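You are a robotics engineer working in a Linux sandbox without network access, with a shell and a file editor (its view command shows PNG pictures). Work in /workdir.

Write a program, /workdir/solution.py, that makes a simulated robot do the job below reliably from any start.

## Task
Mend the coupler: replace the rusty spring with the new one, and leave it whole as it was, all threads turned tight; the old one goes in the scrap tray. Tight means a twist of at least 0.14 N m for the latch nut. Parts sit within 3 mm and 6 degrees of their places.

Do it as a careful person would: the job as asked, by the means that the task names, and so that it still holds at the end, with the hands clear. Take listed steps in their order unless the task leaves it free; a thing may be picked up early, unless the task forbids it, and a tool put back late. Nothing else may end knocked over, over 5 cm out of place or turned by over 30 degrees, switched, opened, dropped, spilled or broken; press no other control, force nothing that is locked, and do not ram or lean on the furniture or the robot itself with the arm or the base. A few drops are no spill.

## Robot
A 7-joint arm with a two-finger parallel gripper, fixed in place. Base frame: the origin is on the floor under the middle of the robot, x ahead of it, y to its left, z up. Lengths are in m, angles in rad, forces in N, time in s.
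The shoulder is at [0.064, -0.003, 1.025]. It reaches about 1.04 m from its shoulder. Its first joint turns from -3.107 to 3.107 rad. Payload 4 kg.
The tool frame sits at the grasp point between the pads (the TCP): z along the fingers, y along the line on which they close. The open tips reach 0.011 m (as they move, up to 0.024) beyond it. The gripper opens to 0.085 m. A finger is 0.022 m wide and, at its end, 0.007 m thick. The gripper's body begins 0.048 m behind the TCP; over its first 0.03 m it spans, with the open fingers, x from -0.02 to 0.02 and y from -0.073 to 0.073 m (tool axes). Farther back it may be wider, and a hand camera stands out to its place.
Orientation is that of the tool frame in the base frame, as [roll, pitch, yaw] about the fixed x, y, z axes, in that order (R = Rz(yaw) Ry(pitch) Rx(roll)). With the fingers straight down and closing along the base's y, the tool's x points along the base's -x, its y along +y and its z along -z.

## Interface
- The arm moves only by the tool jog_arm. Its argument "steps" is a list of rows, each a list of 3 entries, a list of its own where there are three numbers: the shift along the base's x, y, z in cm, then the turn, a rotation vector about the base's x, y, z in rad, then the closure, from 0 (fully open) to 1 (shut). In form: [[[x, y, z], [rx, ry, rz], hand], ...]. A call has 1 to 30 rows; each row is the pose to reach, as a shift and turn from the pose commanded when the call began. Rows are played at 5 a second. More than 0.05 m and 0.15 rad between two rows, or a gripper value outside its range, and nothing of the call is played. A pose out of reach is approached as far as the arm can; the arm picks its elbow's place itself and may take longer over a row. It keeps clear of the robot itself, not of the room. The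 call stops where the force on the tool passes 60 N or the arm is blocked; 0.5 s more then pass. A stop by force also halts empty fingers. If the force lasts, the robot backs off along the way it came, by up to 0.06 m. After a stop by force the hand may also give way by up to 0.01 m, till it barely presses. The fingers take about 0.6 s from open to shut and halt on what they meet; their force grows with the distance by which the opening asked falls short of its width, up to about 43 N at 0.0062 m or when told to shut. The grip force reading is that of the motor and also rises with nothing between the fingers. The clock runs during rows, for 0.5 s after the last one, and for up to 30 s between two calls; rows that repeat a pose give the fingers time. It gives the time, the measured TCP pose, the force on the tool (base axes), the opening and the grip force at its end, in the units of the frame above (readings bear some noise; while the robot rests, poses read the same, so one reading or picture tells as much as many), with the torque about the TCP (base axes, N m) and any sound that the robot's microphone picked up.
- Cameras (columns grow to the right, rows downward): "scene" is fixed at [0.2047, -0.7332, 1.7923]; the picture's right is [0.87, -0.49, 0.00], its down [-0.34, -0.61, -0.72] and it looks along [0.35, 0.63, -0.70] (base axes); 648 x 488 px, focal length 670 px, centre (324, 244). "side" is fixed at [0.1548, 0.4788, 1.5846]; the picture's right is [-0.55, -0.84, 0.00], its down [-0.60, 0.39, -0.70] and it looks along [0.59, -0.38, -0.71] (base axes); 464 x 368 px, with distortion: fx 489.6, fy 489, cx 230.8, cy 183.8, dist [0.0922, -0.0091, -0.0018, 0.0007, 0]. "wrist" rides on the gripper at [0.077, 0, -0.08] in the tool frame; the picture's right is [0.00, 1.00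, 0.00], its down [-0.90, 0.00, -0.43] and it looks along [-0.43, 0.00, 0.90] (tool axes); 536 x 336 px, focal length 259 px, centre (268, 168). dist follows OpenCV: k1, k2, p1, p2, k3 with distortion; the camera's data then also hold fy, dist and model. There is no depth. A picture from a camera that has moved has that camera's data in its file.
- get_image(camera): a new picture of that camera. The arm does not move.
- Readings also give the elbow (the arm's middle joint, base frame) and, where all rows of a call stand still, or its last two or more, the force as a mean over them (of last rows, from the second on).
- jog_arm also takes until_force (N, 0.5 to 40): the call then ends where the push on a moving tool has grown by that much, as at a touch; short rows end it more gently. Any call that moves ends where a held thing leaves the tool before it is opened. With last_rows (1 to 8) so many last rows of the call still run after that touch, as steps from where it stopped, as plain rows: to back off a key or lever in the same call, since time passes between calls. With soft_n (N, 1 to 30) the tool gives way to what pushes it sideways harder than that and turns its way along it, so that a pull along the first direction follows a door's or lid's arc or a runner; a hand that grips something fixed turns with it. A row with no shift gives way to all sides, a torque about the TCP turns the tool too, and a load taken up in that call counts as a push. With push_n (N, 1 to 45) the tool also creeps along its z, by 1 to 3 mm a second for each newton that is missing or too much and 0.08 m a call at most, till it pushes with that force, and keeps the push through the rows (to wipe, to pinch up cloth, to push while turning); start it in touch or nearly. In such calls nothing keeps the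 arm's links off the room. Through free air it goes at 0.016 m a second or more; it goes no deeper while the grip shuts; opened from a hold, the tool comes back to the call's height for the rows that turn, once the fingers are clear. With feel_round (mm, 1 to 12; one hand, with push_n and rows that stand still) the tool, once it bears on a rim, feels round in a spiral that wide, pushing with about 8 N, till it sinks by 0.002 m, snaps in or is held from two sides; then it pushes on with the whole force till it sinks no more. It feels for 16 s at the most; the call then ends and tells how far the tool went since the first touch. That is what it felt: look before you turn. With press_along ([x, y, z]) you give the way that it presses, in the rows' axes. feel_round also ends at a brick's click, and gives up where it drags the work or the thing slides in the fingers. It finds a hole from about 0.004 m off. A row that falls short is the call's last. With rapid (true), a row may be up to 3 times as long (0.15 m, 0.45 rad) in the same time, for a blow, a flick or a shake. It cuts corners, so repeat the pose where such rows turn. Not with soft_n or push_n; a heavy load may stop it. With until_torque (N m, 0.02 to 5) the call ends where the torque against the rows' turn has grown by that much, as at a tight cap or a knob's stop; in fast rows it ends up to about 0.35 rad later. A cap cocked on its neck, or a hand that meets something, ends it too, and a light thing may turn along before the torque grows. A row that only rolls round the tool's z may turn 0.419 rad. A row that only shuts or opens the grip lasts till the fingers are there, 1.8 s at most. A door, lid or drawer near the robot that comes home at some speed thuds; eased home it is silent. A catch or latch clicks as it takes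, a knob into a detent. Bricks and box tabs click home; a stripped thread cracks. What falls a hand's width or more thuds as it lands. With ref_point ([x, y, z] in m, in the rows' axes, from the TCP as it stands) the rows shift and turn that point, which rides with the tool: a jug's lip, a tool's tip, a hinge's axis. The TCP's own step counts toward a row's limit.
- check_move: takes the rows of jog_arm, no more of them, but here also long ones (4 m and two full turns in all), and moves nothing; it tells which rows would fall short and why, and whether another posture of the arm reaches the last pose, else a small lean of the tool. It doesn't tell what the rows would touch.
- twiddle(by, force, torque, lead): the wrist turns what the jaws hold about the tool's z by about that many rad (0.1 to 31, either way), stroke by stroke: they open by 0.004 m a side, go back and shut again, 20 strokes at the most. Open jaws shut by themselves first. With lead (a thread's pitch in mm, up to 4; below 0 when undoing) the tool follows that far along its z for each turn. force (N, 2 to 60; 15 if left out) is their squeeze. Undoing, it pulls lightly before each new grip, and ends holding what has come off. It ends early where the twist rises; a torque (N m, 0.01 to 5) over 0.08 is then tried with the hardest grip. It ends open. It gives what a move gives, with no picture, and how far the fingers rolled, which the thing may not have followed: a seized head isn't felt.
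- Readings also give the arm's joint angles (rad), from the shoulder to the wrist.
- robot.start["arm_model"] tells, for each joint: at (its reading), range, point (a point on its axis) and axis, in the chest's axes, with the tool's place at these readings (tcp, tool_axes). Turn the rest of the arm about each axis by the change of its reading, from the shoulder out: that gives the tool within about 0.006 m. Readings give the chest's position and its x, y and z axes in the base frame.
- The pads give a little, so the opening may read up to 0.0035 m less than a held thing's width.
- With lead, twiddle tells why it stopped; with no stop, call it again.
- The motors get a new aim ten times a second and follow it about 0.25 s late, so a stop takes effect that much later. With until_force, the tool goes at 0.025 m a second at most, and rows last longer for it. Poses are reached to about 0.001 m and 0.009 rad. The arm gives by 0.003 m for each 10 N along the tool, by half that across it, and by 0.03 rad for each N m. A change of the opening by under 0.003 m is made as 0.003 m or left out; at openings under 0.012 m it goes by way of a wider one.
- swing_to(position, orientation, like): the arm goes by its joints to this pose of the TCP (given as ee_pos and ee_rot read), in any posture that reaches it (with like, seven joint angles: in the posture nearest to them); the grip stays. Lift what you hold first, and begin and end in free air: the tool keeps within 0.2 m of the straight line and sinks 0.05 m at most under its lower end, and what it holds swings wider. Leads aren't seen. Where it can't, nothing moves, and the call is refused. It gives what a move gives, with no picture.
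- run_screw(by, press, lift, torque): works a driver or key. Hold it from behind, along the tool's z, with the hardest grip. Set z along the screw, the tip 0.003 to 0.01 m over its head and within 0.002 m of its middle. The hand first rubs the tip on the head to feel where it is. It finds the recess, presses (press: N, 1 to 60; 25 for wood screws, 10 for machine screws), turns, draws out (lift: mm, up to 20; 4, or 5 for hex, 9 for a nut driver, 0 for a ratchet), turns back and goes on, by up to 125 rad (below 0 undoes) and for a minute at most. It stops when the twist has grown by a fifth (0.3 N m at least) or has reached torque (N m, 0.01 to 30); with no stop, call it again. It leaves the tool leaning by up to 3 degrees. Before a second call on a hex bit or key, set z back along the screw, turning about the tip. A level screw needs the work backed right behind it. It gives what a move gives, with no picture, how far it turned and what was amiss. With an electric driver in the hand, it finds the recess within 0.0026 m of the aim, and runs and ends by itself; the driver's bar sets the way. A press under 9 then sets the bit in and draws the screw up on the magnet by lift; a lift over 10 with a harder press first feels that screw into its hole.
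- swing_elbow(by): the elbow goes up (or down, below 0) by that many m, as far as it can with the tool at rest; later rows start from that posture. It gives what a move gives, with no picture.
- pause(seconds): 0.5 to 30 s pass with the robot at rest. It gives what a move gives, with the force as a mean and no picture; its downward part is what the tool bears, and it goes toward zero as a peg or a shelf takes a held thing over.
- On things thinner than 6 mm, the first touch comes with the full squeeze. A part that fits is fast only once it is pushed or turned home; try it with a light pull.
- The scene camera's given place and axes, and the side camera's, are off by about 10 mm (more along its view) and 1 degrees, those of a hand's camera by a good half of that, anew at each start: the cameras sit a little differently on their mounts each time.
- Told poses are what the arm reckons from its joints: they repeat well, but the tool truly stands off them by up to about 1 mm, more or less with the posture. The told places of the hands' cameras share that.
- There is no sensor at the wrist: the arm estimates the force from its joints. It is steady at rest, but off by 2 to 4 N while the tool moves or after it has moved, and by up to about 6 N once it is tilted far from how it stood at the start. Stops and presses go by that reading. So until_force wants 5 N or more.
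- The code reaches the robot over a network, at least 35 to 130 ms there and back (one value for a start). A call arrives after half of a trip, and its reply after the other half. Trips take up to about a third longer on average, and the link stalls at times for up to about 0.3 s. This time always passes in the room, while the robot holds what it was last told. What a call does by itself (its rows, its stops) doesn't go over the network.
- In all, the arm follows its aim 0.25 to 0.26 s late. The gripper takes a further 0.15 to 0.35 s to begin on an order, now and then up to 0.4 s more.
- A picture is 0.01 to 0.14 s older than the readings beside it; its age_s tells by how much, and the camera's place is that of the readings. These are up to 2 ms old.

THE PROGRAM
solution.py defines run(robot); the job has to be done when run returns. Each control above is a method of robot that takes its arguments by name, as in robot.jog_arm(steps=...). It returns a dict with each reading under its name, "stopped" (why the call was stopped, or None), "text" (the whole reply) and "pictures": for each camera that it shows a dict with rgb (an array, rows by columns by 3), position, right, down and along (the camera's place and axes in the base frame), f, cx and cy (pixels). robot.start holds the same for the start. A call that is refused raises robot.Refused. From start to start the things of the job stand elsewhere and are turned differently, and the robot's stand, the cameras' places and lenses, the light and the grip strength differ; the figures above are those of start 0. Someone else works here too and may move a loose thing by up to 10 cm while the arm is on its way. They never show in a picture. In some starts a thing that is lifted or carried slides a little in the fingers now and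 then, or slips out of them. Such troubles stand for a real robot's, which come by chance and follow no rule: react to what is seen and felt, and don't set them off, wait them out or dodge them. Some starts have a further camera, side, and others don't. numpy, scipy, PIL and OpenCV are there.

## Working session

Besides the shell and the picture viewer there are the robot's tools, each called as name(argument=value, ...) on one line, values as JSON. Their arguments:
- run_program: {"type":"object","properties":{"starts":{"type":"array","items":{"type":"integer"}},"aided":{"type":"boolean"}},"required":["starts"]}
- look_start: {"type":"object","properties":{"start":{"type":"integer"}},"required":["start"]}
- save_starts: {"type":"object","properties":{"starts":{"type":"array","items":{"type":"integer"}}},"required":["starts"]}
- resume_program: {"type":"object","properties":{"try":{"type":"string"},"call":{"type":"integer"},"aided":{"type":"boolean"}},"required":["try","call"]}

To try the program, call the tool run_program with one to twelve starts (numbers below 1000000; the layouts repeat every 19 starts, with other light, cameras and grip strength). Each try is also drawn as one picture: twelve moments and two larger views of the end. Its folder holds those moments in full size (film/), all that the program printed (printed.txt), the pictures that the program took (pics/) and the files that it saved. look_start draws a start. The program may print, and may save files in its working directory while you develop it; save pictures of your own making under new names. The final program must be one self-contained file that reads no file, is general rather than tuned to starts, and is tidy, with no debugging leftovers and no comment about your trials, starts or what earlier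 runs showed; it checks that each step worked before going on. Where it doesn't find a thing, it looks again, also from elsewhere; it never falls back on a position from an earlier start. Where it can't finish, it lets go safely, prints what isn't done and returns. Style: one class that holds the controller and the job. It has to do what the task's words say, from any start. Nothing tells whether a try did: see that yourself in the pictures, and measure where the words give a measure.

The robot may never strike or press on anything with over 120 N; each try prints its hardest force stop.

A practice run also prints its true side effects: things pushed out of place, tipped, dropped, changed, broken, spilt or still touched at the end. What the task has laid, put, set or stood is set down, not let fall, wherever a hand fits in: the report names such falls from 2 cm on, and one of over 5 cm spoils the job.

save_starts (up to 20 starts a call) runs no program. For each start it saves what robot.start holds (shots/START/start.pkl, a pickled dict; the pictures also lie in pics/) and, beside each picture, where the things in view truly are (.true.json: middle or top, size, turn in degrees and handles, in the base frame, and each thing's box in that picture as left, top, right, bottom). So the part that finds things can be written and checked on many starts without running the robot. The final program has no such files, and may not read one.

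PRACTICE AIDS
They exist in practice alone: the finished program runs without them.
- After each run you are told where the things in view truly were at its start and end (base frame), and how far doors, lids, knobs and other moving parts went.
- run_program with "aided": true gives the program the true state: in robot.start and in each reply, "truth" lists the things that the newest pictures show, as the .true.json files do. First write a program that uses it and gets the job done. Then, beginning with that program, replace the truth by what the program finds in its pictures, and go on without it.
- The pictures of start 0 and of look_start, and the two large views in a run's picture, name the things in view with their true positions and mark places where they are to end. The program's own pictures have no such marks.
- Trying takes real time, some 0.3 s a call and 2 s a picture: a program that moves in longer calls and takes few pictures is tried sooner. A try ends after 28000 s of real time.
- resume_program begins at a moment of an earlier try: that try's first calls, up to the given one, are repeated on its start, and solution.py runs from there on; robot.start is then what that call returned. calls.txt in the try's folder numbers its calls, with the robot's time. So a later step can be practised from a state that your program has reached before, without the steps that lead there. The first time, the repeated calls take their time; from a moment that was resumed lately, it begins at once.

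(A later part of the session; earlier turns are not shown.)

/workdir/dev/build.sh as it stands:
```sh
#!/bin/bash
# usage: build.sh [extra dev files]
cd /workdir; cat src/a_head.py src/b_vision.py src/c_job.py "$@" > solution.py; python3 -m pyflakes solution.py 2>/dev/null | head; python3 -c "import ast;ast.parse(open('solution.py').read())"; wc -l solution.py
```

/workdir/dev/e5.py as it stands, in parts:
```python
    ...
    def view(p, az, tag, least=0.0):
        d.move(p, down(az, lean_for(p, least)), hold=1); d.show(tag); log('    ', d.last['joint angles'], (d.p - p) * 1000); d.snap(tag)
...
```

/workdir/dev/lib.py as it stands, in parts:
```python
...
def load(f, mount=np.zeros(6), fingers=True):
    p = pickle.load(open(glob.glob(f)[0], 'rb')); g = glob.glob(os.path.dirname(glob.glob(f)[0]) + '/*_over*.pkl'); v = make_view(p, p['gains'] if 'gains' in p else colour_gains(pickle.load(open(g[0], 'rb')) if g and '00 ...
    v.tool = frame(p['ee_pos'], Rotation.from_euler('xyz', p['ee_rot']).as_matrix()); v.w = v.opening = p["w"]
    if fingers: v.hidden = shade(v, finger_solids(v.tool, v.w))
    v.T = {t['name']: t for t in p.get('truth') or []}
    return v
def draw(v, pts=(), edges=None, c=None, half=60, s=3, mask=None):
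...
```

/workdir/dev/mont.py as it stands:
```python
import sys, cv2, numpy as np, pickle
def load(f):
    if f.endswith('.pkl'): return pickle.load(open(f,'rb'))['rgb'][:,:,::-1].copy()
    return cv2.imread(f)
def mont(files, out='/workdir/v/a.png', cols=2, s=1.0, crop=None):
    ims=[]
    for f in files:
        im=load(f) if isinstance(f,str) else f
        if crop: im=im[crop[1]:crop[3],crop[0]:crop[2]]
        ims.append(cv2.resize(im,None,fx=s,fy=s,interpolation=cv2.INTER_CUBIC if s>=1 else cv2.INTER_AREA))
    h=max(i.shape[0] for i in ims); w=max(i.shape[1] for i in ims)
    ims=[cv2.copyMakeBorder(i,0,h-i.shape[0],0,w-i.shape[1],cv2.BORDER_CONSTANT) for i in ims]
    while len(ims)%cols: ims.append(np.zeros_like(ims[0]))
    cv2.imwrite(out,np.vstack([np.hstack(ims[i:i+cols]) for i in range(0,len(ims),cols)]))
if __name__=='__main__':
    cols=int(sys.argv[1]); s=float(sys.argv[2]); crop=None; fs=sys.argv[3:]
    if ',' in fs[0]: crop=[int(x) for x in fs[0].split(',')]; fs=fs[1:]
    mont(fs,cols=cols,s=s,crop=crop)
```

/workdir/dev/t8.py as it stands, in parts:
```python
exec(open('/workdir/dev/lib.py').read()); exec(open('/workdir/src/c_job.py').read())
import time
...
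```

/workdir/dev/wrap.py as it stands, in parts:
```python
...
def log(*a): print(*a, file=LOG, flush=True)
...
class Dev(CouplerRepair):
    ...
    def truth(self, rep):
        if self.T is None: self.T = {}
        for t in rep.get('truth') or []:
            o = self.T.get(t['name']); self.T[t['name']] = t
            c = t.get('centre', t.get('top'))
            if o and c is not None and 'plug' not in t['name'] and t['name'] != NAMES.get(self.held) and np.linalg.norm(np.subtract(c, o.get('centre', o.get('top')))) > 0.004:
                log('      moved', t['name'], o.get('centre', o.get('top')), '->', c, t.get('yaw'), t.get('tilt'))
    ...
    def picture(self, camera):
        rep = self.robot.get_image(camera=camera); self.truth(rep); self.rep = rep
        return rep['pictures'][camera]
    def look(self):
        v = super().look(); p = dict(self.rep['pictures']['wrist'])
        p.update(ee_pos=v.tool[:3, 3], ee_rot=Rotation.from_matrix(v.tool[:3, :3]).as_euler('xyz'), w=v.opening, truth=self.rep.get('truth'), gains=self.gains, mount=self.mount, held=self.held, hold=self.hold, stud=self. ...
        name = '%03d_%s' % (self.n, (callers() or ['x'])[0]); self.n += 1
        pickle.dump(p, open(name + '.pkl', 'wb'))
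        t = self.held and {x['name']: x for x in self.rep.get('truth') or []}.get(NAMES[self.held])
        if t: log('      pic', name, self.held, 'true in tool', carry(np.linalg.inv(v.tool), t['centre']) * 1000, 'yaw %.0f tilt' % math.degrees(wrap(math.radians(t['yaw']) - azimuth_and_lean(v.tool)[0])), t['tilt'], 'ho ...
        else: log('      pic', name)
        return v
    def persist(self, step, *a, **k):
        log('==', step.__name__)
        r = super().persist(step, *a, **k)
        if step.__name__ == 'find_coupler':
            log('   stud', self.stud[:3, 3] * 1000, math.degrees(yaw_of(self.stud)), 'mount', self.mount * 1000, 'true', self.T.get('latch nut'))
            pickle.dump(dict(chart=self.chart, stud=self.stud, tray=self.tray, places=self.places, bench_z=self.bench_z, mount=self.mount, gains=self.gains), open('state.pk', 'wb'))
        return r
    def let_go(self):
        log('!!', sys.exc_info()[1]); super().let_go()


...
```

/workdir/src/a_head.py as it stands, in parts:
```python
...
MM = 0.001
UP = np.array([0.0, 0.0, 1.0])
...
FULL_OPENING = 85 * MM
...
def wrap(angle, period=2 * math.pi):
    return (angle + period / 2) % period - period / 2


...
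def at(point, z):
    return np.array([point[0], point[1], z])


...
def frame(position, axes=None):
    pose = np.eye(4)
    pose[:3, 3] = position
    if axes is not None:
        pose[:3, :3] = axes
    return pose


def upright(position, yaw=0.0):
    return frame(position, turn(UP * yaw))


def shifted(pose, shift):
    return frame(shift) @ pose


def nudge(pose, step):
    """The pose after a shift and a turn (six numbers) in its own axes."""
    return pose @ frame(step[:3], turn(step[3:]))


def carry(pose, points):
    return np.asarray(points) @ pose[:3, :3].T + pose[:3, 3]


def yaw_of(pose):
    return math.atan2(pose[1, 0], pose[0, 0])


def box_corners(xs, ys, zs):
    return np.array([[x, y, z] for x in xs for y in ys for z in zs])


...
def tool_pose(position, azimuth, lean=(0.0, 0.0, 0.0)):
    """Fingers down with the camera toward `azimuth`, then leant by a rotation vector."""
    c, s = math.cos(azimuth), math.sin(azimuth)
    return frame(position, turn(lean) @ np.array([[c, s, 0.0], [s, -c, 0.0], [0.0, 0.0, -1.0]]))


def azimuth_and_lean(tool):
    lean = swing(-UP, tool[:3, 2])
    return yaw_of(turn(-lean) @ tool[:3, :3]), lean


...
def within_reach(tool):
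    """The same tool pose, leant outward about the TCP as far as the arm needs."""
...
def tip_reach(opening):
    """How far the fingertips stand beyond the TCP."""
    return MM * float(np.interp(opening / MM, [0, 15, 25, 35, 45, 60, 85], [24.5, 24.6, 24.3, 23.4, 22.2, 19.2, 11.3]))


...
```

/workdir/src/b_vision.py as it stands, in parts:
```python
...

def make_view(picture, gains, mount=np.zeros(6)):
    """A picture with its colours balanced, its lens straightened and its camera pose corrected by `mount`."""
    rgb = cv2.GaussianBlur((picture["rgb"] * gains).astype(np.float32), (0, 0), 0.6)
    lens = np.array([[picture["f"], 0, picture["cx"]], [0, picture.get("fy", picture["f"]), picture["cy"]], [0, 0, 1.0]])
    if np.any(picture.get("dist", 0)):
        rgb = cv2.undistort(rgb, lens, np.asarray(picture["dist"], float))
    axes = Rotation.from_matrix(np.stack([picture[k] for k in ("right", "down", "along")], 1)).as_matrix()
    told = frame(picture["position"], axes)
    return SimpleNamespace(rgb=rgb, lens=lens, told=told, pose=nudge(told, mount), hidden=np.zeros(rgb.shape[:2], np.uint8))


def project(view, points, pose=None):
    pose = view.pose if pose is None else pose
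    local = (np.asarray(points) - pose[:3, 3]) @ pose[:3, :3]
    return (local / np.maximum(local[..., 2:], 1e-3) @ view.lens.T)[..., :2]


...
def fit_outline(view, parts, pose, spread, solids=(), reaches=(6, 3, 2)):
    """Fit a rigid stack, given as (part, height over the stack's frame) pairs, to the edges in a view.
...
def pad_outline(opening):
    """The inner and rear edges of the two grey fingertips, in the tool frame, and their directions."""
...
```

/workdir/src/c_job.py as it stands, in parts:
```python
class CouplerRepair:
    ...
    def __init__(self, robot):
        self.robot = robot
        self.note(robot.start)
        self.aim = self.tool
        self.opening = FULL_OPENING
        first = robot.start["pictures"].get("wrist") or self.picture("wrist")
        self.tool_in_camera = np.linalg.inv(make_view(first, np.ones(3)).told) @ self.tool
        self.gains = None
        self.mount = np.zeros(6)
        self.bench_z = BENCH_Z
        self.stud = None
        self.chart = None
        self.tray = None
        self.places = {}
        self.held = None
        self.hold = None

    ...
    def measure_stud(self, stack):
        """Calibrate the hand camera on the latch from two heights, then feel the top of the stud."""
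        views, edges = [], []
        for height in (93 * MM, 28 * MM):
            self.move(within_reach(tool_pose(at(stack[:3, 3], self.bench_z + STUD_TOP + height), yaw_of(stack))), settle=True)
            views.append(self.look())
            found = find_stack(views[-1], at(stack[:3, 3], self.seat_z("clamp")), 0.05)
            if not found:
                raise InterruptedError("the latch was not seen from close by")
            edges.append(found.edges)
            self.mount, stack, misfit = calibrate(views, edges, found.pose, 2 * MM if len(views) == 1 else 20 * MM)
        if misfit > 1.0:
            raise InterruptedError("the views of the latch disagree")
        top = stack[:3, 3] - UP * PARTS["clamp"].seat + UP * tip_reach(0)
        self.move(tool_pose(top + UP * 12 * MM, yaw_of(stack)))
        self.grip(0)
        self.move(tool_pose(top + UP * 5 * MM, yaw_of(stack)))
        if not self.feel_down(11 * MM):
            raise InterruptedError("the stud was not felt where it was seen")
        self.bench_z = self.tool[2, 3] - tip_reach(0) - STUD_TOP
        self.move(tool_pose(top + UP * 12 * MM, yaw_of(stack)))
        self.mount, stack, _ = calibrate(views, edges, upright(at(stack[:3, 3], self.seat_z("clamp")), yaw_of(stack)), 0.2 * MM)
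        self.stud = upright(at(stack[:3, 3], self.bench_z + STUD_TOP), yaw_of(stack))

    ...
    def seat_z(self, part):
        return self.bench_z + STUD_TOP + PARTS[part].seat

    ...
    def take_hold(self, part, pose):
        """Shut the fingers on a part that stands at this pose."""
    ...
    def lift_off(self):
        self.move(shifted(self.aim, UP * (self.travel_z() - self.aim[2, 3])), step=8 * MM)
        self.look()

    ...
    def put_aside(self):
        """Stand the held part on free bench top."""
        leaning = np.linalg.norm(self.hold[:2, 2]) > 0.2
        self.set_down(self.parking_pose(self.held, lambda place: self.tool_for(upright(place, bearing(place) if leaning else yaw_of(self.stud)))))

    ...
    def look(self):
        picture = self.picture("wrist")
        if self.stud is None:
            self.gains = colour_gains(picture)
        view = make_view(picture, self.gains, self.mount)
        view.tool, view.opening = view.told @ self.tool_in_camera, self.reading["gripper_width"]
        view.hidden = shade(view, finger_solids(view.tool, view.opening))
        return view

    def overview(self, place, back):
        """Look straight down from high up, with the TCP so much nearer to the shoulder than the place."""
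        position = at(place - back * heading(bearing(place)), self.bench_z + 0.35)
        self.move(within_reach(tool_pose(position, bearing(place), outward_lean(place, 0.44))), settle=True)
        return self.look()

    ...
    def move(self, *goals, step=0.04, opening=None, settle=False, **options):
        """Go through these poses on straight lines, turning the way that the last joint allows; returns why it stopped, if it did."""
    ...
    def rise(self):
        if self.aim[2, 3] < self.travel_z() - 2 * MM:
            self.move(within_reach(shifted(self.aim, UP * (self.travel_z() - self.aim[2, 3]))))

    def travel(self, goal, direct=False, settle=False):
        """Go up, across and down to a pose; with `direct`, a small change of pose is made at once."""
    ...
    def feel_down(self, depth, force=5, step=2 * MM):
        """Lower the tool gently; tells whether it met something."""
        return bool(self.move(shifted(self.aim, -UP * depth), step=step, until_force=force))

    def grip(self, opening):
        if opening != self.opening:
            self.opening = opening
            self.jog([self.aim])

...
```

View /workdir/v/a.png

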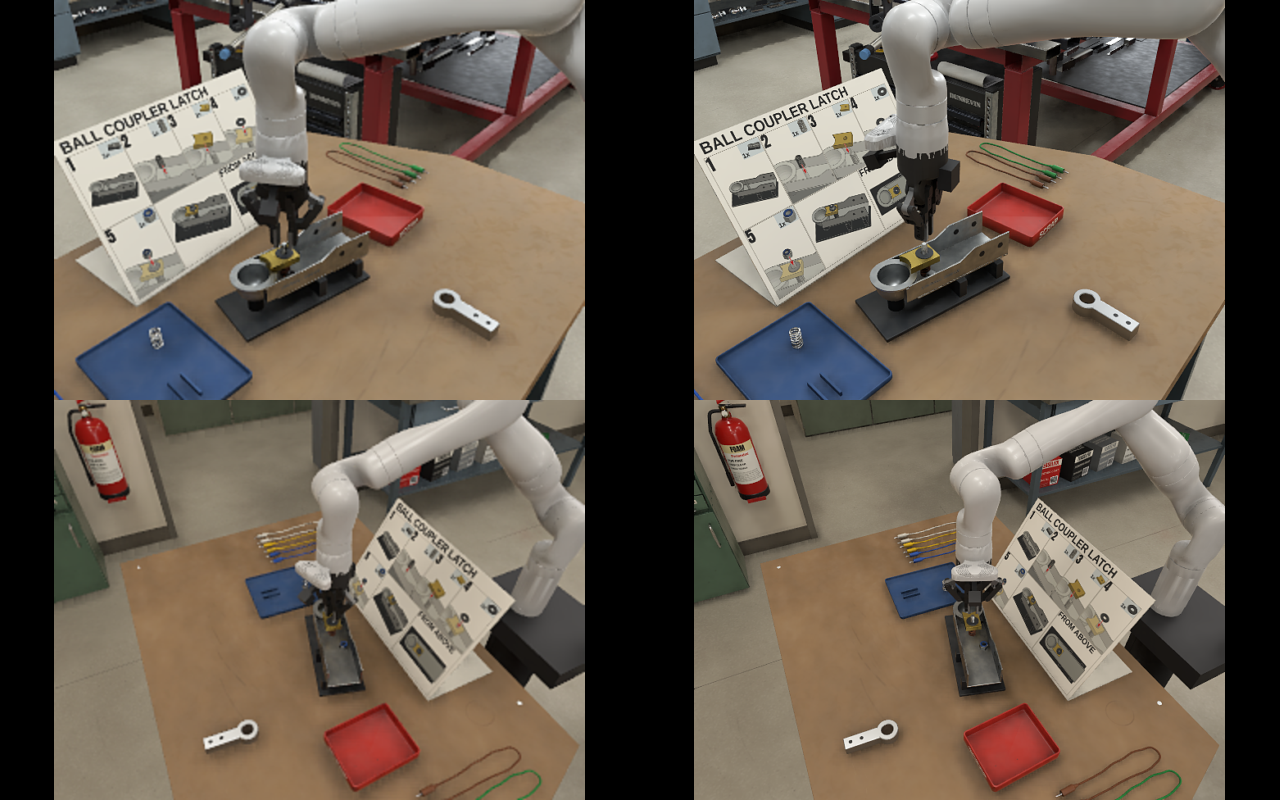

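```bash
cd /workdir; cat > dev/t10.py <<'EOF'
exec(open('/workdir/dev/lib.py').read())
ims=[]
for s,ks in [(39,[8,9,30,31,10,25]),(42,[4,5,31,32,6,26]),(38,[4]),(44,[4])]:
    for k in ks:
        v=load(f'runs/009_start{s}/{k:03d}*.pkl'); part=v.raw['held']; pose=v.tool@v.raw['hold']
        v.hidden*=0
        p,sh,e=fit_outline(v,[(part,0)],pose,[.004,.002,.0003,.003,.003,.003],reaches=(9,4,2))
        h=np.linalg.inv(v.tool)@p
        print(s,k,part,h[:3,3]*1000,'%.2f'%sh, 'cam-in-tool',(np.linalg.inv(v.tool)@v.told)[:3,3]*1000)
        pads=project(v,carry(v.tool,pad_outline(v.opening)[0])); tips=project(v,carry(v.tool,box_corners((.011,),(-v.w/2-.002,-v.w/2-.007,v.w/2+.002,v.w/2+.007),(tip_reach(v.w),))))
        ims.append(draw(v,np.vstack([pads,tips]),e,c=project(v,pose[:3,3])+[0,20],half=60,s=2.2))
mont(ims,cols=6)
EOF
python3 dev/t10.py; grep -h 'stud \[' runs/009_start*/log.txt | cut -c1-170
```

```text
39 8 nut [ 0.4   0.47 26.64] 0.81 cam-in-tool [ 77.8   -0.51 -80.5 ]
39 9 nut [ 0.18 -0.04 26.54] 0.94 cam-in-tool [ 77.8   -0.51 -80.5 ]
39 30 nut [ 1.6   0.01 27.19] 1.00 cam-in-tool [ 77.8   -0.51 -80.5 ]
39 31 nut [ 2.12 -0.05 26.27] 1.00 cam-in-tool [ 77.8   -0.51 -80.5 ]
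39 10 clamp [ 1.06 -0.08 24.03] 0.72 cam-in-tool [ 77.8   -0.51 -80.5 ]
39 25 clamp [-2.5  -0.14 24.59] 0.57 cam-in-tool [ 77.8   -0.51 -80.5 ]
42 4 nut [-0.61  0.15 26.71] 0.97 cam-in-tool [ 76.6    1.12 -80.6 ]
42 5 nut [-0.69 -0.06 26.53] 0.97 cam-in-tool [ 76.6    1.12 -80.6 ]
42 31 nut [-1.35 -0.02 27.09] 0.94 cam-in-tool [ 76.6    1.12 -80.6 ]
42 32 nut [-1.34  0.04 26.66] 0.94 cam-in-tool [ 76.6    1.12 -80.6 ]
42 6 clamp [-1.81 -0.01 23.95] 0.93 cam-in-tool [ 76.6    1.12 -80.6 ]
42 26 clamp [-0.54 -0.03 24.36] 0.93 cam-in-tool [ 76.6    1.12 -80.6 ]
38 4 nut [-0.05  0.16 28.6 ] 0.81 cam-in-tool [ 76.1    0.72 -80.6 ]
44 4 nut [-0.31  0.05 26.6 ] 0.97 cam-in-tool [ 77.    0.8 -80.5]
  19.7 grip<measure_stud [680.9 120.2 894.2] az -104 lean 0 F [-0.4, -1.1, 0.3] w 0.0 q3 0.89 q7 -1.63  
  22.5 feel_down<measure_stud [680.7 120.4 880.4] az -104 lean 0 F [0.4, -1.4, 2.9] w 0.0 q3 0.88 q7 -1.62  stopped in row 6: the force on the tool changed by
   stud [680.7 120.8 855.9] -103.49832728385614 mount [-4.6  0.9 -3.6 -1.3  1.4 -9.7] true {'name': 'latch nut', 'centre': [0.68, 0.122, 0.846], 'size': [0.019, 0.022, 0.
  17.1 grip<measure_stud [ 446.8 -457.1  894.5] az 40 lean 0 F [0.5, -1.4, 0.6] w 0.0 q3 0.07 q7 1.60  
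  19.6 feel_down<measure_stud [ 446.5 -457.5  880.7] az 40 lean 0 F [0.6, -0.9, 6.4] w 0.0 q3 0.06 q7 1.60  
  40.9 grip<measure_stud [ 446.5 -457.3  895. ] az 40 lean 0 F [-1.1, -1.2, -2.1] w 0.0 q3 0.07 q7 1.60  
  43.5 feel_down<measure_stud [ 447.  -456.6  880.7] az 40 lean 0 F [0.0, -0.9, 1.7] w 0.0 q3 0.07 q7 1.60  stopped in row 6: the force on the tool changed by
   stud [ 446.6 -457.2  856.2] 39.80952423498768 mount [ -3.3  -1.   -6.9 -17.4  -5.4   1.9] true {'name': 'latch nut', 'centre': [0.448, -0.457, 0.846], 'size': [0.019, 
 266.3 grip<take_from_stud [ 455.5 -288.9  896.3] az 40 lean 1 F [-1.2, -2.3, -2.3] w 50.0 q3 -0.17 q7 1.22  
 272.1 lift_off<take_from_stud [ 446.2 -457.7  896.3] az 40 lean 0 F [-0.4, -1.8, -3.0] w 38.1 q3 -0.15 q7 1.49  
 282.2 grip<take_from_stud [ 534.2 -241.4  895.5] az 40 lean 0 F [-1.4, -2.0, 0.0] w 29.7 q3 -0.17 q7 1.07  
 288.4 lift_off<take_from_stud [ 446.2 -457.   909.9] az 40 lean 0 F [-1.3, -1.9, 0.3] w 17.1 q3 -0.16 q7 1.49  
 315.2 feel_down<put_on_stud [ 445.8 -457.5  892.6] az 40 lean 0 F [-1.0, -2.3, 0.0] w 17.1 q3 -0.15 q7 1.49  
 319.6 feel_down<put_on_stud [ 446.1 -457.7  832.1] az 40 lean 0 F [0.7, -1.8, 0.9] w 17.1 q3 -0.15 q7 1.48  stopped in row 18: the force on the tool changed b
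 321.7 rise<put_on_stud [ 446.  -458.   895.7] az 40 lean 0 F [-2.0, -1.6, -0.8] w 32.5 q3 -0.16 q7 1.49  
 337.9 feel_down<put_on_stud [ 445.9 -457.5  875.2] az 40 lean 0 F [0.8, -0.1, 0.2] w 38.1 q3 -0.15 q7 1.49  
 340.4 feel_down<put_on_stud [ 446.  -457.7  848.1] az 40 lean 0 F [-1.4, -1.2, 2.4] w 38.1 q3 -0.15 q7 1.48  stopped in row 9: the force on the tool changed by
 342.5 rise<put_on_stud [ 446.7 -457.3  897. ] az 40 lean 0 F [-0.2, -0.5, -1.4] w 50.8 q3 -0.16 q7 1.49  
 357.4 feel_down<put_on_stud [ 445.9 -457.5  877.9] az 40 lean 0 F [-1.2, -4.2, 1.5] w 18.9 q3 -0.16 q7 1.48  
 358.6 feel_down<put_on_stud [ 445.7 -457.9  874. ] az 40 lean 0 F [-1.1, -2.5, 2.5] w 18.9 q3 -0.16 q7 1.49  stopped in row 3: the force on the tool changed by
 360.5 rise<put_on_stud [ 446.4 -456.8  895.8] az 40 lean 0 F [-1.1, -2.3, 0.0] w 31.8 q3 -0.16 q7 1.49  
  21.0 grip<measure_stud [ 647.4 -271.7  895.2] az 102 lean 0 F [1.2, -0.7, -1.0] w 0.0 q3 -0.82 q7 1.90  
  23.7 feel_down<measure_stud [ 647.2 -271.5  881.4] az 102 lean 0 F [0.2, -1.1, -0.2] w 0.0 q3 -0.81 q7 1.89  stopped in row 6: the force on the tool changed by
   stud [ 647.3 -272.2  856.9] 101.84868467225687 mount [ -3.1   5.5  -2.    1.3  -0.4 -12. ] true {'name': 'latch nut', 'centre': [0.648, -0.274, 0.846], 'size': [0.019,
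 247.0 grip<take_from_stud [ 743.4 -136.4  896.4] az 102 lean 0 F [0.1, -1.1, -1.1] w 50.1 q3 -0.32 q7 1.90  
 252.9 lift_off<take_from_stud [ 647.4 -271.9  897.4] az 102 lean 0 F [1.9, 1.0, -2.3] w 38.1 q3 -0.34 q7 2.08  
 261.5 grip<take_from_stud [ 543.4 -367.8  896.3] az 102 lean 0 F [1.1, -0.3, -1.8] w 29.7 q3 -0.36 q7 2.26  
 267.6 lift_off<take_from_stud [ 647.2 -272.   911.7] az 102 lean 0 F [-0.2, 0.8, -2.1] w 17.1 q3 -0.34 q7 2.08  
 317.8 feel_down<put_on_stud [ 647.6 -272.   893.8] az 102 lean 0 F [2.7, -0.7, 0.4] w 17.1 q3 -0.33 q7 2.08  
 321.7 feel_down<put_on_stud [ 647.8 -272.2  840.2] az 102 lean 0 F [0.2, -0.5, -0.7] w 17.1 q3 -0.32 q7 2.06  stopped in row 17: the force on the tool changed b
 323.1 feel_down<put_on_stud [ 647.8 -272.1  840.2] az 102 lean 0 F [0.4, -0.7, -1.3] w 17.1 q3 -0.32 q7 2.06  stopped in row 4: the force on the tool changed by
 325.5 rise<put_on_stud [ 647.4 -272.   897.6] az 102 lean 0 F [1.4, -0.5, -0.3] w 32.5 q3 -0.33 q7 2.08  
 341.6 feel_down<put_on_stud [ 647.8 -272.   876.1] az 102 lean 0 F [1.9, -0.8, -1.4] w 38.1 q3 -0.34 q7 2.07  
 344.2 feel_down<put_on_stud [ 647.5 -272.6  849.3] az 102 lean 0 F [-1.0, 0.9, -2.0] w 38.1 q3 -0.33 q7 2.07  stopped in row 9: the force on the tool changed by
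 346.5 rise<put_on_stud [ 647.3 -272.   896.8] az 102 lean 0 F [0.9, 0.5, -2.7] w 50.7 q3 -0.34 q7 2.08  
 362.8 feel_down<put_on_stud [ 647.6 -272.3  877.5] az 102 lean 0 F [0.7, -1.9, -1.5] w 18.8 q3 -0.32 q7 2.08  
 364.1 feel_down<put_on_stud [ 648.5 -272.9  874.8] az 102 lean 0 F [0.9, -1.5, -1.3] w 18.8 q3 -0.32 q7 2.08  stopped in row 3: the force on the tool changed by
 366.2 rise<put_on_stud [ 646.7 -271.8  896.1] az 102 lean 0 F [1.1, -1.6, -2.2] w 31.9 q3 -0.32 q7 2.09  
  18.3 grip<measure_stud [ 623.8 -103.2  895.2] az 73 lean 0 F [0.6, 1.3, 0.7] w 0.0 q3 -0.36 q7 1.27  
  20.9 feel_down<measure_stud [ 623.6 -102.8  881.3] az 73 lean 0 F [-0.1, -0.2, 2.7] w 0.0 q3 -0.36 q7 1.26  stopped in row 6: the force on the tool changed by
   stud [ 623.4 -103.6  856.8] 73.06772388317219 mount [  2.9   4.6 -13.   -8.2 -11.7  -4.1] true {'name': 'latch nut', 'centre': [0.624, -0.105, 0.846], 'size': [0.019, 
```

View /workdir/v/a.png

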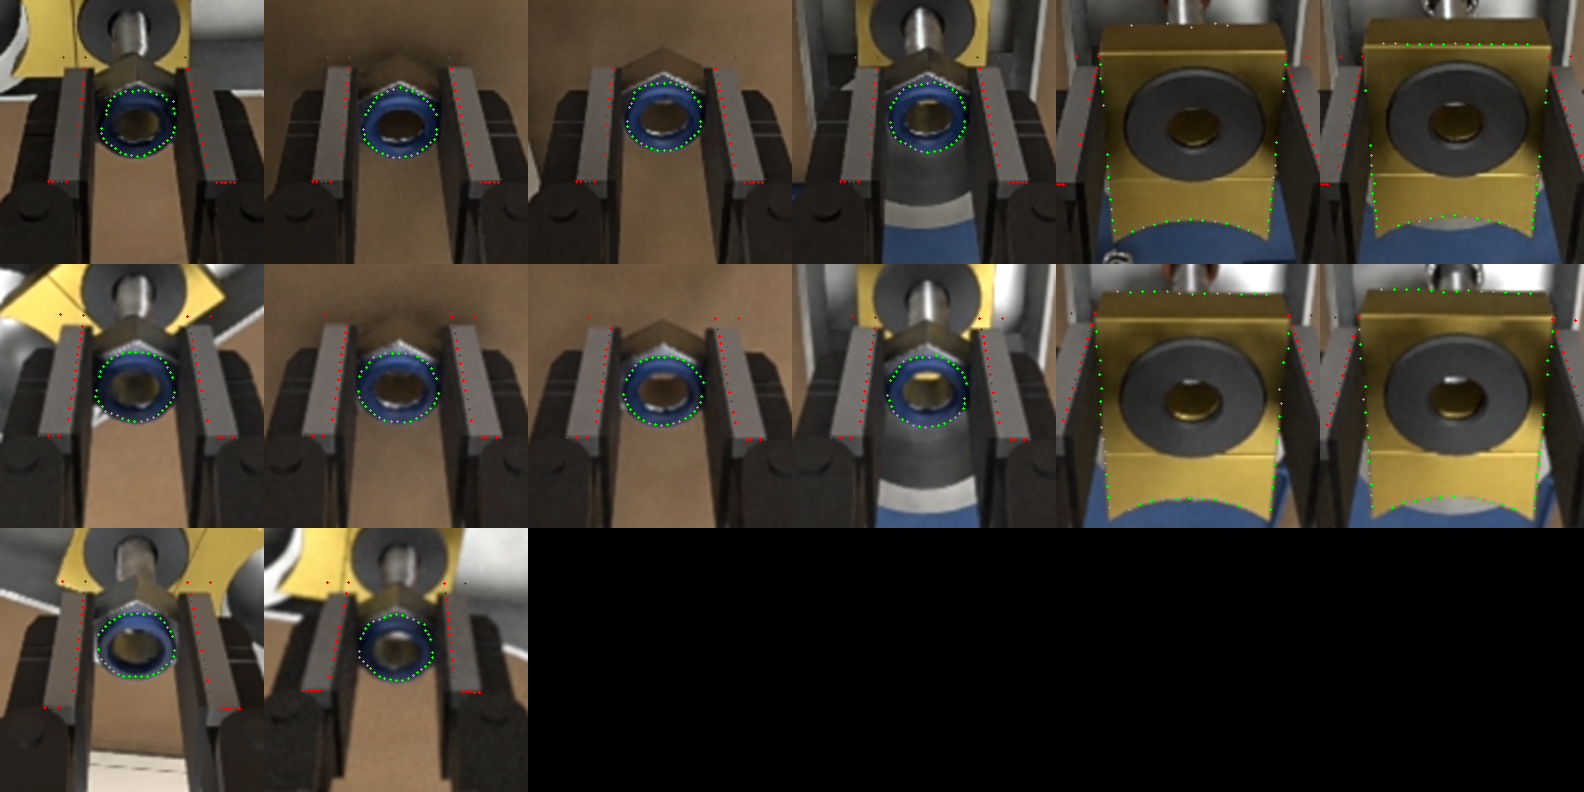

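```bash
cd /workdir; cat > dev/t11.py <<'EOF'
exec(open('/workdir/dev/lib.py').read())
for s in (0,1,4,14):
    st=pickle.load(open(f'shots/{s}/start.pkl','rb')); p=st['pictures']['wrist']; v=make_view(p,np.ones(3)); T=frame(st['ee_pos'],Rotation.from_euler('xyz',st['ee_rot']).as_matrix())
    c=np.linalg.inv(T)@v.told; print(s,'start',c[:3,3]*1000,Rotation.from_matrix(c[:3,:3]).as_euler('xyz')*1000,p['position'],p['along'])
    for k in (0,2,4,5,7):
        v=load(f'runs/006_start{s}/0{k}*.pkl'); c=np.linalg.inv(v.tool)@v.told; print('    ',k,c[:3,3]*1000,Rotation.from_matrix(c[:3,:3]).as_euler('xyz')*1000)
print(v.raw['position'],v.raw['along'])
EOF
python3 dev/t11.py
```

```text
0 start [ 75.96  -0.14 -80.55] [-444.71   -1.5  1569.5 ] [0.17 0.28 1.22] [ 0.43 -0.   -0.9 ]
     0 [ 77.58  -0.11 -80.07] [-445.02    1.99 1569.28]
     2 [ 76.97   0.85 -80.64] [-447.57   -0.55 1570.33]
     4 [ 76.66  -0.89 -80.64] [-442.86    0.48 1569.7 ]
     5 [ 76.68  -0.85 -80.35] [-443.18    0.26 1570.72]
     7 [ 77.91   0.28 -80.64] [-445.23    0.46 1569.93]
1 start [ 77.94   0.35 -80.66] [-445.06    1.32 1569.42] [0.38 0.   1.19] [ 0.43  0.   -0.9 ]
     0 [ 76.46  -0.13 -81.09] [-445.71    0.07 1570.12]
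     2 [ 77.29   0.67 -80.5 ] [-446.3     0.91 1569.34]
     4 [ 76.67  -0.73 -81.16] [-443.44   -2.17 1569.79]
     5 [ 76.66  -1.16 -80.6 ] [-444.91   -0.89 1569.66]
     7 [ 76.1    1.13 -80.7 ] [-445.39   -0.3  1571.32]
4 start [ 77.7   0.4 -80.2] [-444.6     0.5  1569.75] [ 0.25 -0.28  1.2 ] [ 0.43  0.   -0.9 ]
     0 [ 76.63  -0.16 -80.83] [-445.69   -0.77 1570.67]
     2 [ 76.76   0.2  -80.35] [-446.14   -0.11 1569.88]
     4 [ 77.54  -0.23 -80.47] [-442.78   -0.72 1569.92]
     5 [ 77.48  -0.49 -80.29] [-444.07    0.54 1571.74]
     7 [ 76.4   -0.19 -80.49] [-446.45   -1.17 1570.01]
14 start [ 76.34  -0.07 -80.65] [-444.47    1.68 1571.22] [0.38 0.09 1.18] [ 0.43  0.   -0.9 ]
     0 [ 77.9   -0.12 -80.07] [-444.89    0.84 1571.86]
     2 [ 76.57  -0.5  -80.4 ] [-444.29   -1.21 1572.01]
     4 [ 77.05   0.63 -80.55] [-444.18    0.89 1570.46]
     5 [ 77.05   0.95 -80.15] [-444.19   -0.84 1572.3 ]
     7 [ 77.75  -0.46 -80.42] [-443.73   -0.68 1571.1 ]
[ 0.66 -0.2   0.9 ] [-0.41  0.13 -0.9 ]
```

```bash
cd /workdir; python3 - <<'EOF'
s=open('/workdir/src/c_job.py').read()
s=s.replace("self.tool_in_camera = np.linalg.inv(make_view(first, np.ones(3)).told) @ self.tool","self.camera_in_tool = np.linalg.inv(self.tool) @ make_view(first, np.ones(3)).pose")
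s=s.replace('''        view = make_view(picture, self.gains, self.mount)
        view.tool, view.opening = view.told @ self.tool_in_camera, self.reading["gripper_width"]
''','''        view = make_view(picture, self.gains)
        view.tool, view.opening = self.tool, self.reading["gripper_width"]
        view.told = self.tool @ self.camera_in_tool
        view.pose = nudge(view.told, self.mount)
''')
s=s.replace("if not self.feel_down(11 * MM):","if not self.feel_down(16 * MM):")
open('/workdir/src/c_job.py','w').write(s)
s=open('/workdir/src/b_vision.py').read()
s=s.replace("def make_view(picture, gains, mount=np.zeros(6)):","def make_view(picture, gains):").replace("its colours balanced, its lens straightened and its camera pose corrected by `mount`.","its colours balanced and its lens straightened.")
s=s.replace('''    told = frame(picture["position"], axes)
    return SimpleNamespace(rgb=rgb, lens=lens, told=told, pose=nudge(told, mount), hidden''','''    return SimpleNamespace(rgb=rgb, lens=lens, pose=frame(picture["position"], axes), hidden''')
open('/workdir/src/b_vision.py','w').write(s)
l=open('/workdir/dev/lib.py').read()
l=l.replace(", p.get('mount', mount) if not np.any(mount) else mount); v.raw = p","); v.raw = p; v.told = p.get('told', v.pose); v.pose = nudge(v.told, p.get('mount', mount) if not np.any(mount) else mount)")
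open('/workdir/dev/lib.py','w').write(l)
w=open('/workdir/dev/wrap.py').read()
w=w.replace("p.update(ee_pos","p.update(told=v.told, ee_pos").replace("gains=self.gains), open('state.pk'","gains=self.gains, camera_in_tool=self.camera_in_tool), open('state.pk'")
w+='''

def resumed(robot, src):
    j = Dev(robot); st = pickle.load(open('/workdir/runs/%s/state.pk' % src, 'rb')); j.__dict__.update(st)
    if 'camera_in_tool' not in st:
        import glob
        V = []
        for f in sorted(glob.glob('/workdir/runs/%s/*_measure_stud.pkl' % src))[-2:]:
            p = pickle.load(open(f, 'rb')); v = make_view(p, p['gains']); v.tool = frame(p['ee_pos'], Rotation.from_euler('xyz', p['ee_rot']).as_matrix())
        j.camera_in_tool = np.linalg.inv(v.tool) @ v.pose
    j.opening = 0.0 if robot.start['finger_force'] > 5 else robot.start['gripper_width']
    return j
def guarded(f):
    def run(robot):
        try: f(robot)
        except Exception: log(traceback.format_exc()); print(traceback.format_exc()[-300:])
    return run
def study(j, name, tag=''):
    """Pictures of a part from several sides, placed by the truth."""
    j.grip(FULL_OPENING); j.rise(); j.overview(j.stud[:3, 3], 0.05); log('   truth', j.T[name])
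    c = np.array(j.T[name]['centre'])
    for k, z in ((0, .05), (1, .04), (-1, .04)):
        j.travel(within_reach(tool_pose(at(c, j.stud[2, 3] + z), yaw_of(j.stud) + k * math.pi / 2)), settle=True); j.look()
    log('   truth', j.T[name], carry(np.linalg.inv(j.stud), j.T[name]['centre']) * 1000)
'''
open('/workdir/dev/wrap.py','w').write(w)
EOF
cat > dev/x1.py <<'EOF'
@guarded
def run(robot):
    j = resumed(robot, '009_start38')
    az = azimuth_and_lean(j.tool)[0]
    j.feel_down(8 * MM); j.grip(0.029)
    j.move(shifted(j.aim, UP * (j.seat_z('nut') + 0.002 + tip_reach(.019) - j.aim[2, 3])))
    j.take_hold('nut', upright(at(j.tool[:3, 3], j.stud[2, 3] - 0.009), az))
    def step(f, name):
        try: f()
        except InterruptedError as e:
            log('!!', e); j.let_go(); study(j, name)
    def nut():
        j.lift_off(); j.hold[2, 3] = tip_reach(.019); j.put_aside()
    step(nut, 'latch nut')
    step(j.remove_clamp, 'ball clamp'); step(j.scrap_old_spring, 'rusty spring'); step(j.fit_spring, 'new spring'); step(j.fit_clamp, 'ball clamp'); step(j.fit_nut, 'latch nut')
EOF
dev/build.sh dev/wrap.py dev/x1.py
```

```text
1100 solution.py
```

resume_program(try="runs/009_start38", call=21, aided=true)

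```text
start 38: the program ran to its end; ended at 442 s after 166 calls; force stops 0; side effects: none; picture: runs/010_start38/film.png
truly, at the start (base frame, m): ball coupler middle [0.675, 0.102, 0.798], turned -104.0 degrees; new spring middle [0.755, 0.335, 0.761], turned -93.0 degrees; ball clamp middle [0.682, 0.131, 0.83], turned -104.0 degrees; latch washer middle [0.68, 0.122, 0.837], turned -104.0 degrees; latch nut middle [0.68, 0.122, 0.846], turned -104.0 degrees; rusty spring middle [0.68, 0.122, 0.807], turned -104.0 degrees; scrap top [0.696, -0.165, 0.744], turned -88.0 degrees
truly, at the end (base frame, m): ball coupler middle [0.675, 0.102, 0.798], turned -104.0 degrees; new spring middle [0.681, 0.122, 0.807], turned 147.0 degrees; ball clamp middle [0.681, 0.132, 0.83], turned -104.0 degrees; latch washer middle [0.68, 0.122, 0.838], turned -103.0 degrees; latch nut middle [0.679, 0.122, 0.855], turned 35.0 degrees; rusty spring middle [0.697, -0.165, 0.761], turned -103.0 degrees; scrap top [0.696, -0.165, 0.744], turned -88.0 degrees; coupler leaflet middle [0.954, 0.1, 0.873], turned -89.0 degrees; latch parts tray middle [0.711, 0.358, 0.746], turned -93.0 degrees; scrap tray middle [0.696, -0.165, 0.754], turned -88.0 degrees; leg eye middle [0.42, -0.03, 0.752], turned -95.0 degrees; blue bullet plug middle [0.727, 0.484, 0.746], turned 90.0 degrees; blue bullet plug middle [0.727, 0.516, 0.746], turned 90.0 degrees; blue test lead middle [0.854, 0.5, 0.742]; yellow bullet plug middle [0.727, 0.539, 0.746], turned 90.0 degrees; brown bullet plug middle [0.727, -0.299, 0.746], turned 90.0 degrees
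```

```bash
cd /workdir; grep -vE 'moved latch washer|grip<|rise<|pic [0-9a-z_]*$' runs/010_start38/log.txt | cut -c1-175 | head -70
```

```text
 226.6 __init__<resumed [680.4 121.6 881.3] az -173 lean 1 F [0.3, -2.0, -0.2] w 18.8 q3 -0.61 q7 2.79 -9.425 it has come off its thread and is still held
      moved latch nut [0.68, 0.121, 0.86] -> [0.68, 0.122, 0.855] -23.0 0
 228.6 feel_down [679.9 121.9 875.9] az -173 lean 1 F [0.9, -0.9, 2.0] w 18.8 q3 -0.61 q7 2.79  stopped in row 5: the force on the tool changed by
 229.6 grip [679.8 121.9 875.9] az -173 lean 1 F [0.8, -1.2, 1.6] w 29.0 q3 -0.61 q7 2.79  
 230.4  [679.5 121.  864.6] az -173 lean 1 F [0.8, -1.6, 2.1] w 29.0 q3 -0.61 q7 2.78  
 233.0 lift_off<nut [680.1 122.5 896.6] az -173 lean 1 F [-0.9, -0.8, 0.4] w 18.8 q3 -0.62 q7 2.80  
      pic 000_lift_off nut true in tool [ 0.1 -0.4  9.6] yaw 150 tilt 0 hold [ 0.2 -0.1 10.5]
 238.5 set_down<put_aside [622.8 187.7 895.6] az 14 lean 0 F [0.4, -0.7, 1.8] w 18.8 q3 0.04 q7 -0.06  
 243.1 set_down<put_aside [584.8 233.1 769.5] az -103 lean 1 F [0.2, -0.9, 2.0] w 18.8 q3 0.46 q7 -1.90  
      pic 001_set_down nut true in tool [0.2 0.9 9.5] yaw 150 tilt 0 hold [ 0.2 -0.1 17.5]
 245.2 feel_down<set_down [584.9 233.7 763.8] az -103 lean 1 F [-0.2, -1.4, 1.3] w 18.8 q3 0.46 q7 -1.89  stopped in row 7: the force on the tool changed by
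      moved latch nut [0.585, 0.234, 0.755] -> [0.586, 0.233, 0.747] 47.0 0
 250.9 take_from_stud<remove_clamp [681.1 120.7 847.8] az -103 lean 0 F [0.3, -2.9, 2.0] w 50.2 q3 0.48 q7 -1.76  
 254.7 lift_off<take_from_stud [680.9 119.7 896.2] az -104 lean 0 F [-0.8, -0.7, -0.6] w 38.0 q3 0.50 q7 -1.79  
      pic 002_lift_off clamp true in tool [-11.4   0.6  18.2] yaw -0 tilt 1 hold [-0.7  0.  19. ]
 257.4 set_down<put_aside [553.4 119.5 770.1] az -104 lean 0 F [-0.1, -1.0, -1.5] w 38.0 q3 0.43 q7 -1.67  
      pic 003_set_down clamp true in tool [-11.7   0.2  18.1] yaw -0 tilt 1 hold [-0.7  0.  19. ]
 259.1 feel_down<set_down [553.2 120.2 764.2] az -104 lean 0 F [-0.3, -1.2, 1.7] w 38.0 q3 0.42 q7 -1.67  stopped in row 5: the force on the tool changed by
 265.1 take_from_stud<scrap_old_spring [681.  120.9 831.5] az -103 lean 0 F [-0.3, -1.7, 1.9] w 29.7 q3 0.47 q7 -1.76  
 269.1 lift_off<take_from_stud [681.1 121.2 910.2] az -104 lean 0 F [-1.5, -1.2, 0.3] w 17.2 q3 0.49 q7 -1.80  
      pic 004_lift_off old spring true in tool [-0.8  0.3 24.2] yaw 1 tilt 0 hold [ 0.1 -0.  25.2]
 271.4 scrap_place<scrap_old_spring [ 711.4 -107.6  909.3] az -103 lean 0 F [-0.2, -2.2, 0.6] w 17.2 q3 0.47 q7 -1.48  
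      pic 005_scrap_place old spring true in tool [ 0.4  0.3 21.3] yaw 0 tilt 0 hold [ 0.1 -0.  25.2]
 273.5 set_down<scrap_old_spring [ 696.  -165.1  790.6] az -103 lean 0 F [-0.4, -2.1, -0.7] w 17.2 q3 0.43 q7 -1.34  
      pic 006_set_down old spring true in tool [-0.1  0.  21.6] yaw 0 tilt 0 hold [ 0.1 -0.  25.2]
 275.7 feel_down<set_down [ 696.5 -165.3  783.1] az -103 lean 0 F [-0.3, -0.8, 0.5] w 17.2 q3 0.46 q7 -1.33  stopped in row 8: the force on the tool changed by
 285.1 locate<fetch [755.2 337.2 895.2] az 26 lean 14 F [0.3, 1.2, 1.8] w 42.2 q3 0.05 q7 0.01  
 286.8 fetch<fit_spring [750.8 333.2 814.4] az 26 lean 10 F [-0.7, -0.8, 1.5] w 42.2 q3 0.05 q7 0.02  
 288.2 fetch<fit_spring [751.7 333.8 814.9] az 26 lean 10 F [-0.3, -0.6, 1.2] w 32.3 q3 0.05 q7 0.01  
 290.1 fetch<fit_spring [751.4 333.4 785.3] az 26 lean 10 F [0.4, 0.0, 1.3] w 32.0 q3 0.05 q7 0.01  
 293.2 fetch<fit_spring [751.6 333.6 810.2] az 26 lean 10 F [-0.8, -0.8, 0.9] w 17.5 q3 0.05 q7 0.01  
      pic 010_fetch new spring true in tool [-0.5  0.2 24.5] yaw -119 tilt 1 hold [-1.6  0.  25.8]
 298.6 set_down<put_aside [548.7  51.4 910.4] az -97 lean 9 F [-1.1, -0.7, 1.2] w 17.5 q3 0.63 q7 -1.61  
 301.2 set_down<put_aside [537.4  35.7 788.1] az -104 lean 10 F [-1.1, -1.1, 2.0] w 17.5 q3 0.58 q7 -1.66  
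      pic 011_set_down new spring true in tool [-1.6 -0.2 25.2] yaw -113 tilt 0 hold [-1.6  0.  25.8]
 303.2 feel_down<set_down [538.   36.1 781.8] az -104 lean 10 F [-0.6, -1.8, 1.3] w 17.5 q3 0.58 q7 -1.66  stopped in row 7: the force on the tool changed by
 308.8 locate<fetch [537.3  32.9 895.3] az -103 lean 0 F [-0.3, -1.7, 2.4] w 42.2 q3 0.58 q7 -1.54  
 310.4 fetch<fit_spring [537.   32.9 811.4] az -103 lean 0 F [-0.4, -0.8, 0.5] w 42.2 q3 0.51 q7 -1.46  
 311.9 fetch<fit_spring [537.6  33.6 811.1] az -103 lean 0 F [-1.6, -1.0, 0.6] w 32.3 q3 0.51 q7 -1.47  
 313.7 fetch<fit_spring [537.   33.8 781.2] az -103 lean 0 F [0.4, -1.6, 1.7] w 32.3 q3 0.48 q7 -1.44  
 316.1 fetch<fit_spring [537.2  33.6 806.2] az -104 lean 0 F [-0.5, -1.1, 0.4] w 17.5 q3 0.51 q7 -1.47  
      pic 015_fetch new spring true in tool [ 0.6  0.  24.2] yaw -112 tilt 0 hold [ 0.1  0.  25.6]
 319.6 put_on_stud<fit_spring [681.  120.5 909.5] az -104 lean 0 F [-0.3, 0.0, 0.3] w 17.5 q3 0.55 q7 -1.77  
      pic 016_put_on_stud new spring true in tool [ 0.5 -0.1 24.5] yaw -112 tilt 0 hold [ 0.1  0.  25.6]
 320.5 put_on_stud<fit_spring [681.3 120.5 901.5] az -104 lean 0 F [0.5, 0.0, 1.4] w 17.5 q3 0.55 q7 -1.77  
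 322.1 feel_down<put_on_stud [680.2 121.3 892.1] az -104 lean 0 F [-1.8, 0.1, 0.0] w 17.5 q3 0.54 q7 -1.76  
 324.1 feel_down<put_on_stud [680.6 121.7 875.1] az -104 lean 0 F [-2.0, 1.2, 0.0] w 17.2 q3 0.54 q7 -1.76  stopped in row 7: the force on the tool changed by
 327.4 feel_down<put_on_stud [680.6 121.8 831.4] az -104 lean 0 F [-2.5, -0.3, 2.5] w 17.2 q3 0.52 q7 -1.74  stopped in row 13: the force on the tool changed b
 334.3 locate<fetch [553.  120.9 896.5] az -104 lean 0 F [1.5, -0.5, 0.1] w 60.4 q3 0.56 q7 -1.74  
 336.0 fetch<fit_clamp [553.3 122.8 788. ] az -104 lean 0 F [-0.3, -1.6, 0.8] w 60.4 q3 0.48 q7 -1.66  
 337.5 fetch<fit_clamp [553.8 122.3 787.8] az -104 lean 0 F [0.0, -1.1, 1.1] w 50.5 q3 0.48 q7 -1.66  
 339.1 fetch<fit_clamp [553.3 122.6 763.8] az -104 lean 0 F [-0.4, -0.4, 1.6] w 50.5 q3 0.46 q7 -1.65  
 342.0 fetch<fit_clamp [553.3 122.6 789.9] az -104 lean 0 F [-0.5, -1.0, -0.6] w 38.0 q3 0.48 q7 -1.67  
      pic 021_fetch clamp true in tool [-8.9 -0.6 17.9] yaw -0 tilt 0 hold [ 0.4 -0.  19.4]
 344.9 put_on_stud<fit_clamp [680.6 121.4 891.9] az -104 lean 0 F [-1.6, 0.2, -0.3] w 38.0 q3 0.53 q7 -1.77  
      pic 022_put_on_stud clamp true in tool [-9.  -0.2 17.9] yaw -0 tilt 0 hold [ 0.4 -0.  19.4]
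 345.9 put_on_stud<fit_clamp [680.6 121.1 884. ] az -104 lean 0 F [-1.0, -1.2, -0.7] w 38.0 q3 0.53 q7 -1.77  
 347.8 feel_down<put_on_stud [680.5 121.4 879.1] az -104 lean 0 F [-0.3, -0.2, 0.5] w 38.0 q3 0.52 q7 -1.77  stopped in row 5: the force on the tool changed by
 348.6 put_on_stud<fit_clamp [680.6 120.3 884.2] az -104 lean 0 F [-0.7, -0.6, -1.0] w 38.0 q3 0.53 q7 -1.77  
 349.4 put_on_stud<fit_clamp [680.5 119.2 884.8] az -104 lean 0 F [-0.8, 0.5, -1.6] w 38.0 q3 0.53 q7 -1.77  
 351.0 feel_down<put_on_stud [680.7 119.  881.1] az -104 lean 0 F [-0.6, 1.1, 1.1] w 38.0 q3 0.52 q7 -1.77  stopped in row 5: the force on the tool changed by
 351.8 put_on_stud<fit_clamp [680.4 118.4 884. ] az -104 lean 0 F [0.0, -0.3, -1.8] w 38.0 q3 0.52 q7 -1.77  
 352.6 put_on_stud<fit_clamp [680.5 123.8 884. ] az -103 lean 0 F [-1.0, -2.0, -1.0] w 38.0 q3 0.52 q7 -1.77  
 354.4 feel_down<put_on_stud [680.8 123.2 879.1] az -103 lean 0 F [-1.8, -0.7, 2.0] w 38.0 q3 0.52 q7 -1.77  stopped in row 5: the force on the tool changed by
 355.2 put_on_stud<fit_clamp [680.7 123.9 884.7] az -103 lean 0 F [0.4, -0.8, -1.8] w 38.0 q3 0.52 q7 -1.77  
 356.1 put_on_stud<fit_clamp [682.6 119.9 883.9] az -104 lean 0 F [-1.0, 0.7, -0.7] w 38.0 q3 0.52 q7 -1.77  
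 357.7 feel_down<put_on_stud [683.2 120.2 880.9] az -104 lean 0 F [-0.5, -0.4, 1.1] w 38.0 q3 0.52 q7 -1.77  stopped in row 5: the force on the tool changed by
 358.5 put_on_stud<fit_clamp [682.6 119.8 884.8] az -104 lean 0 F [-0.1, -0.7, -2.1] w 38.0 q3 0.52 q7 -1.77  
 359.6 put_on_stud<fit_clamp [678.9 122.9 884.9] az -104 lean 0 F [-0.3, -0.7, -0.8] w 38.0 q3 0.52 q7 -1.77  
 361.2 feel_down<put_on_stud [678.8 122.9 875.5] az -104 lean 0 F [1.8, -1.9, 0.0] w 38.0 q3 0.52 q7 -1.77  
```

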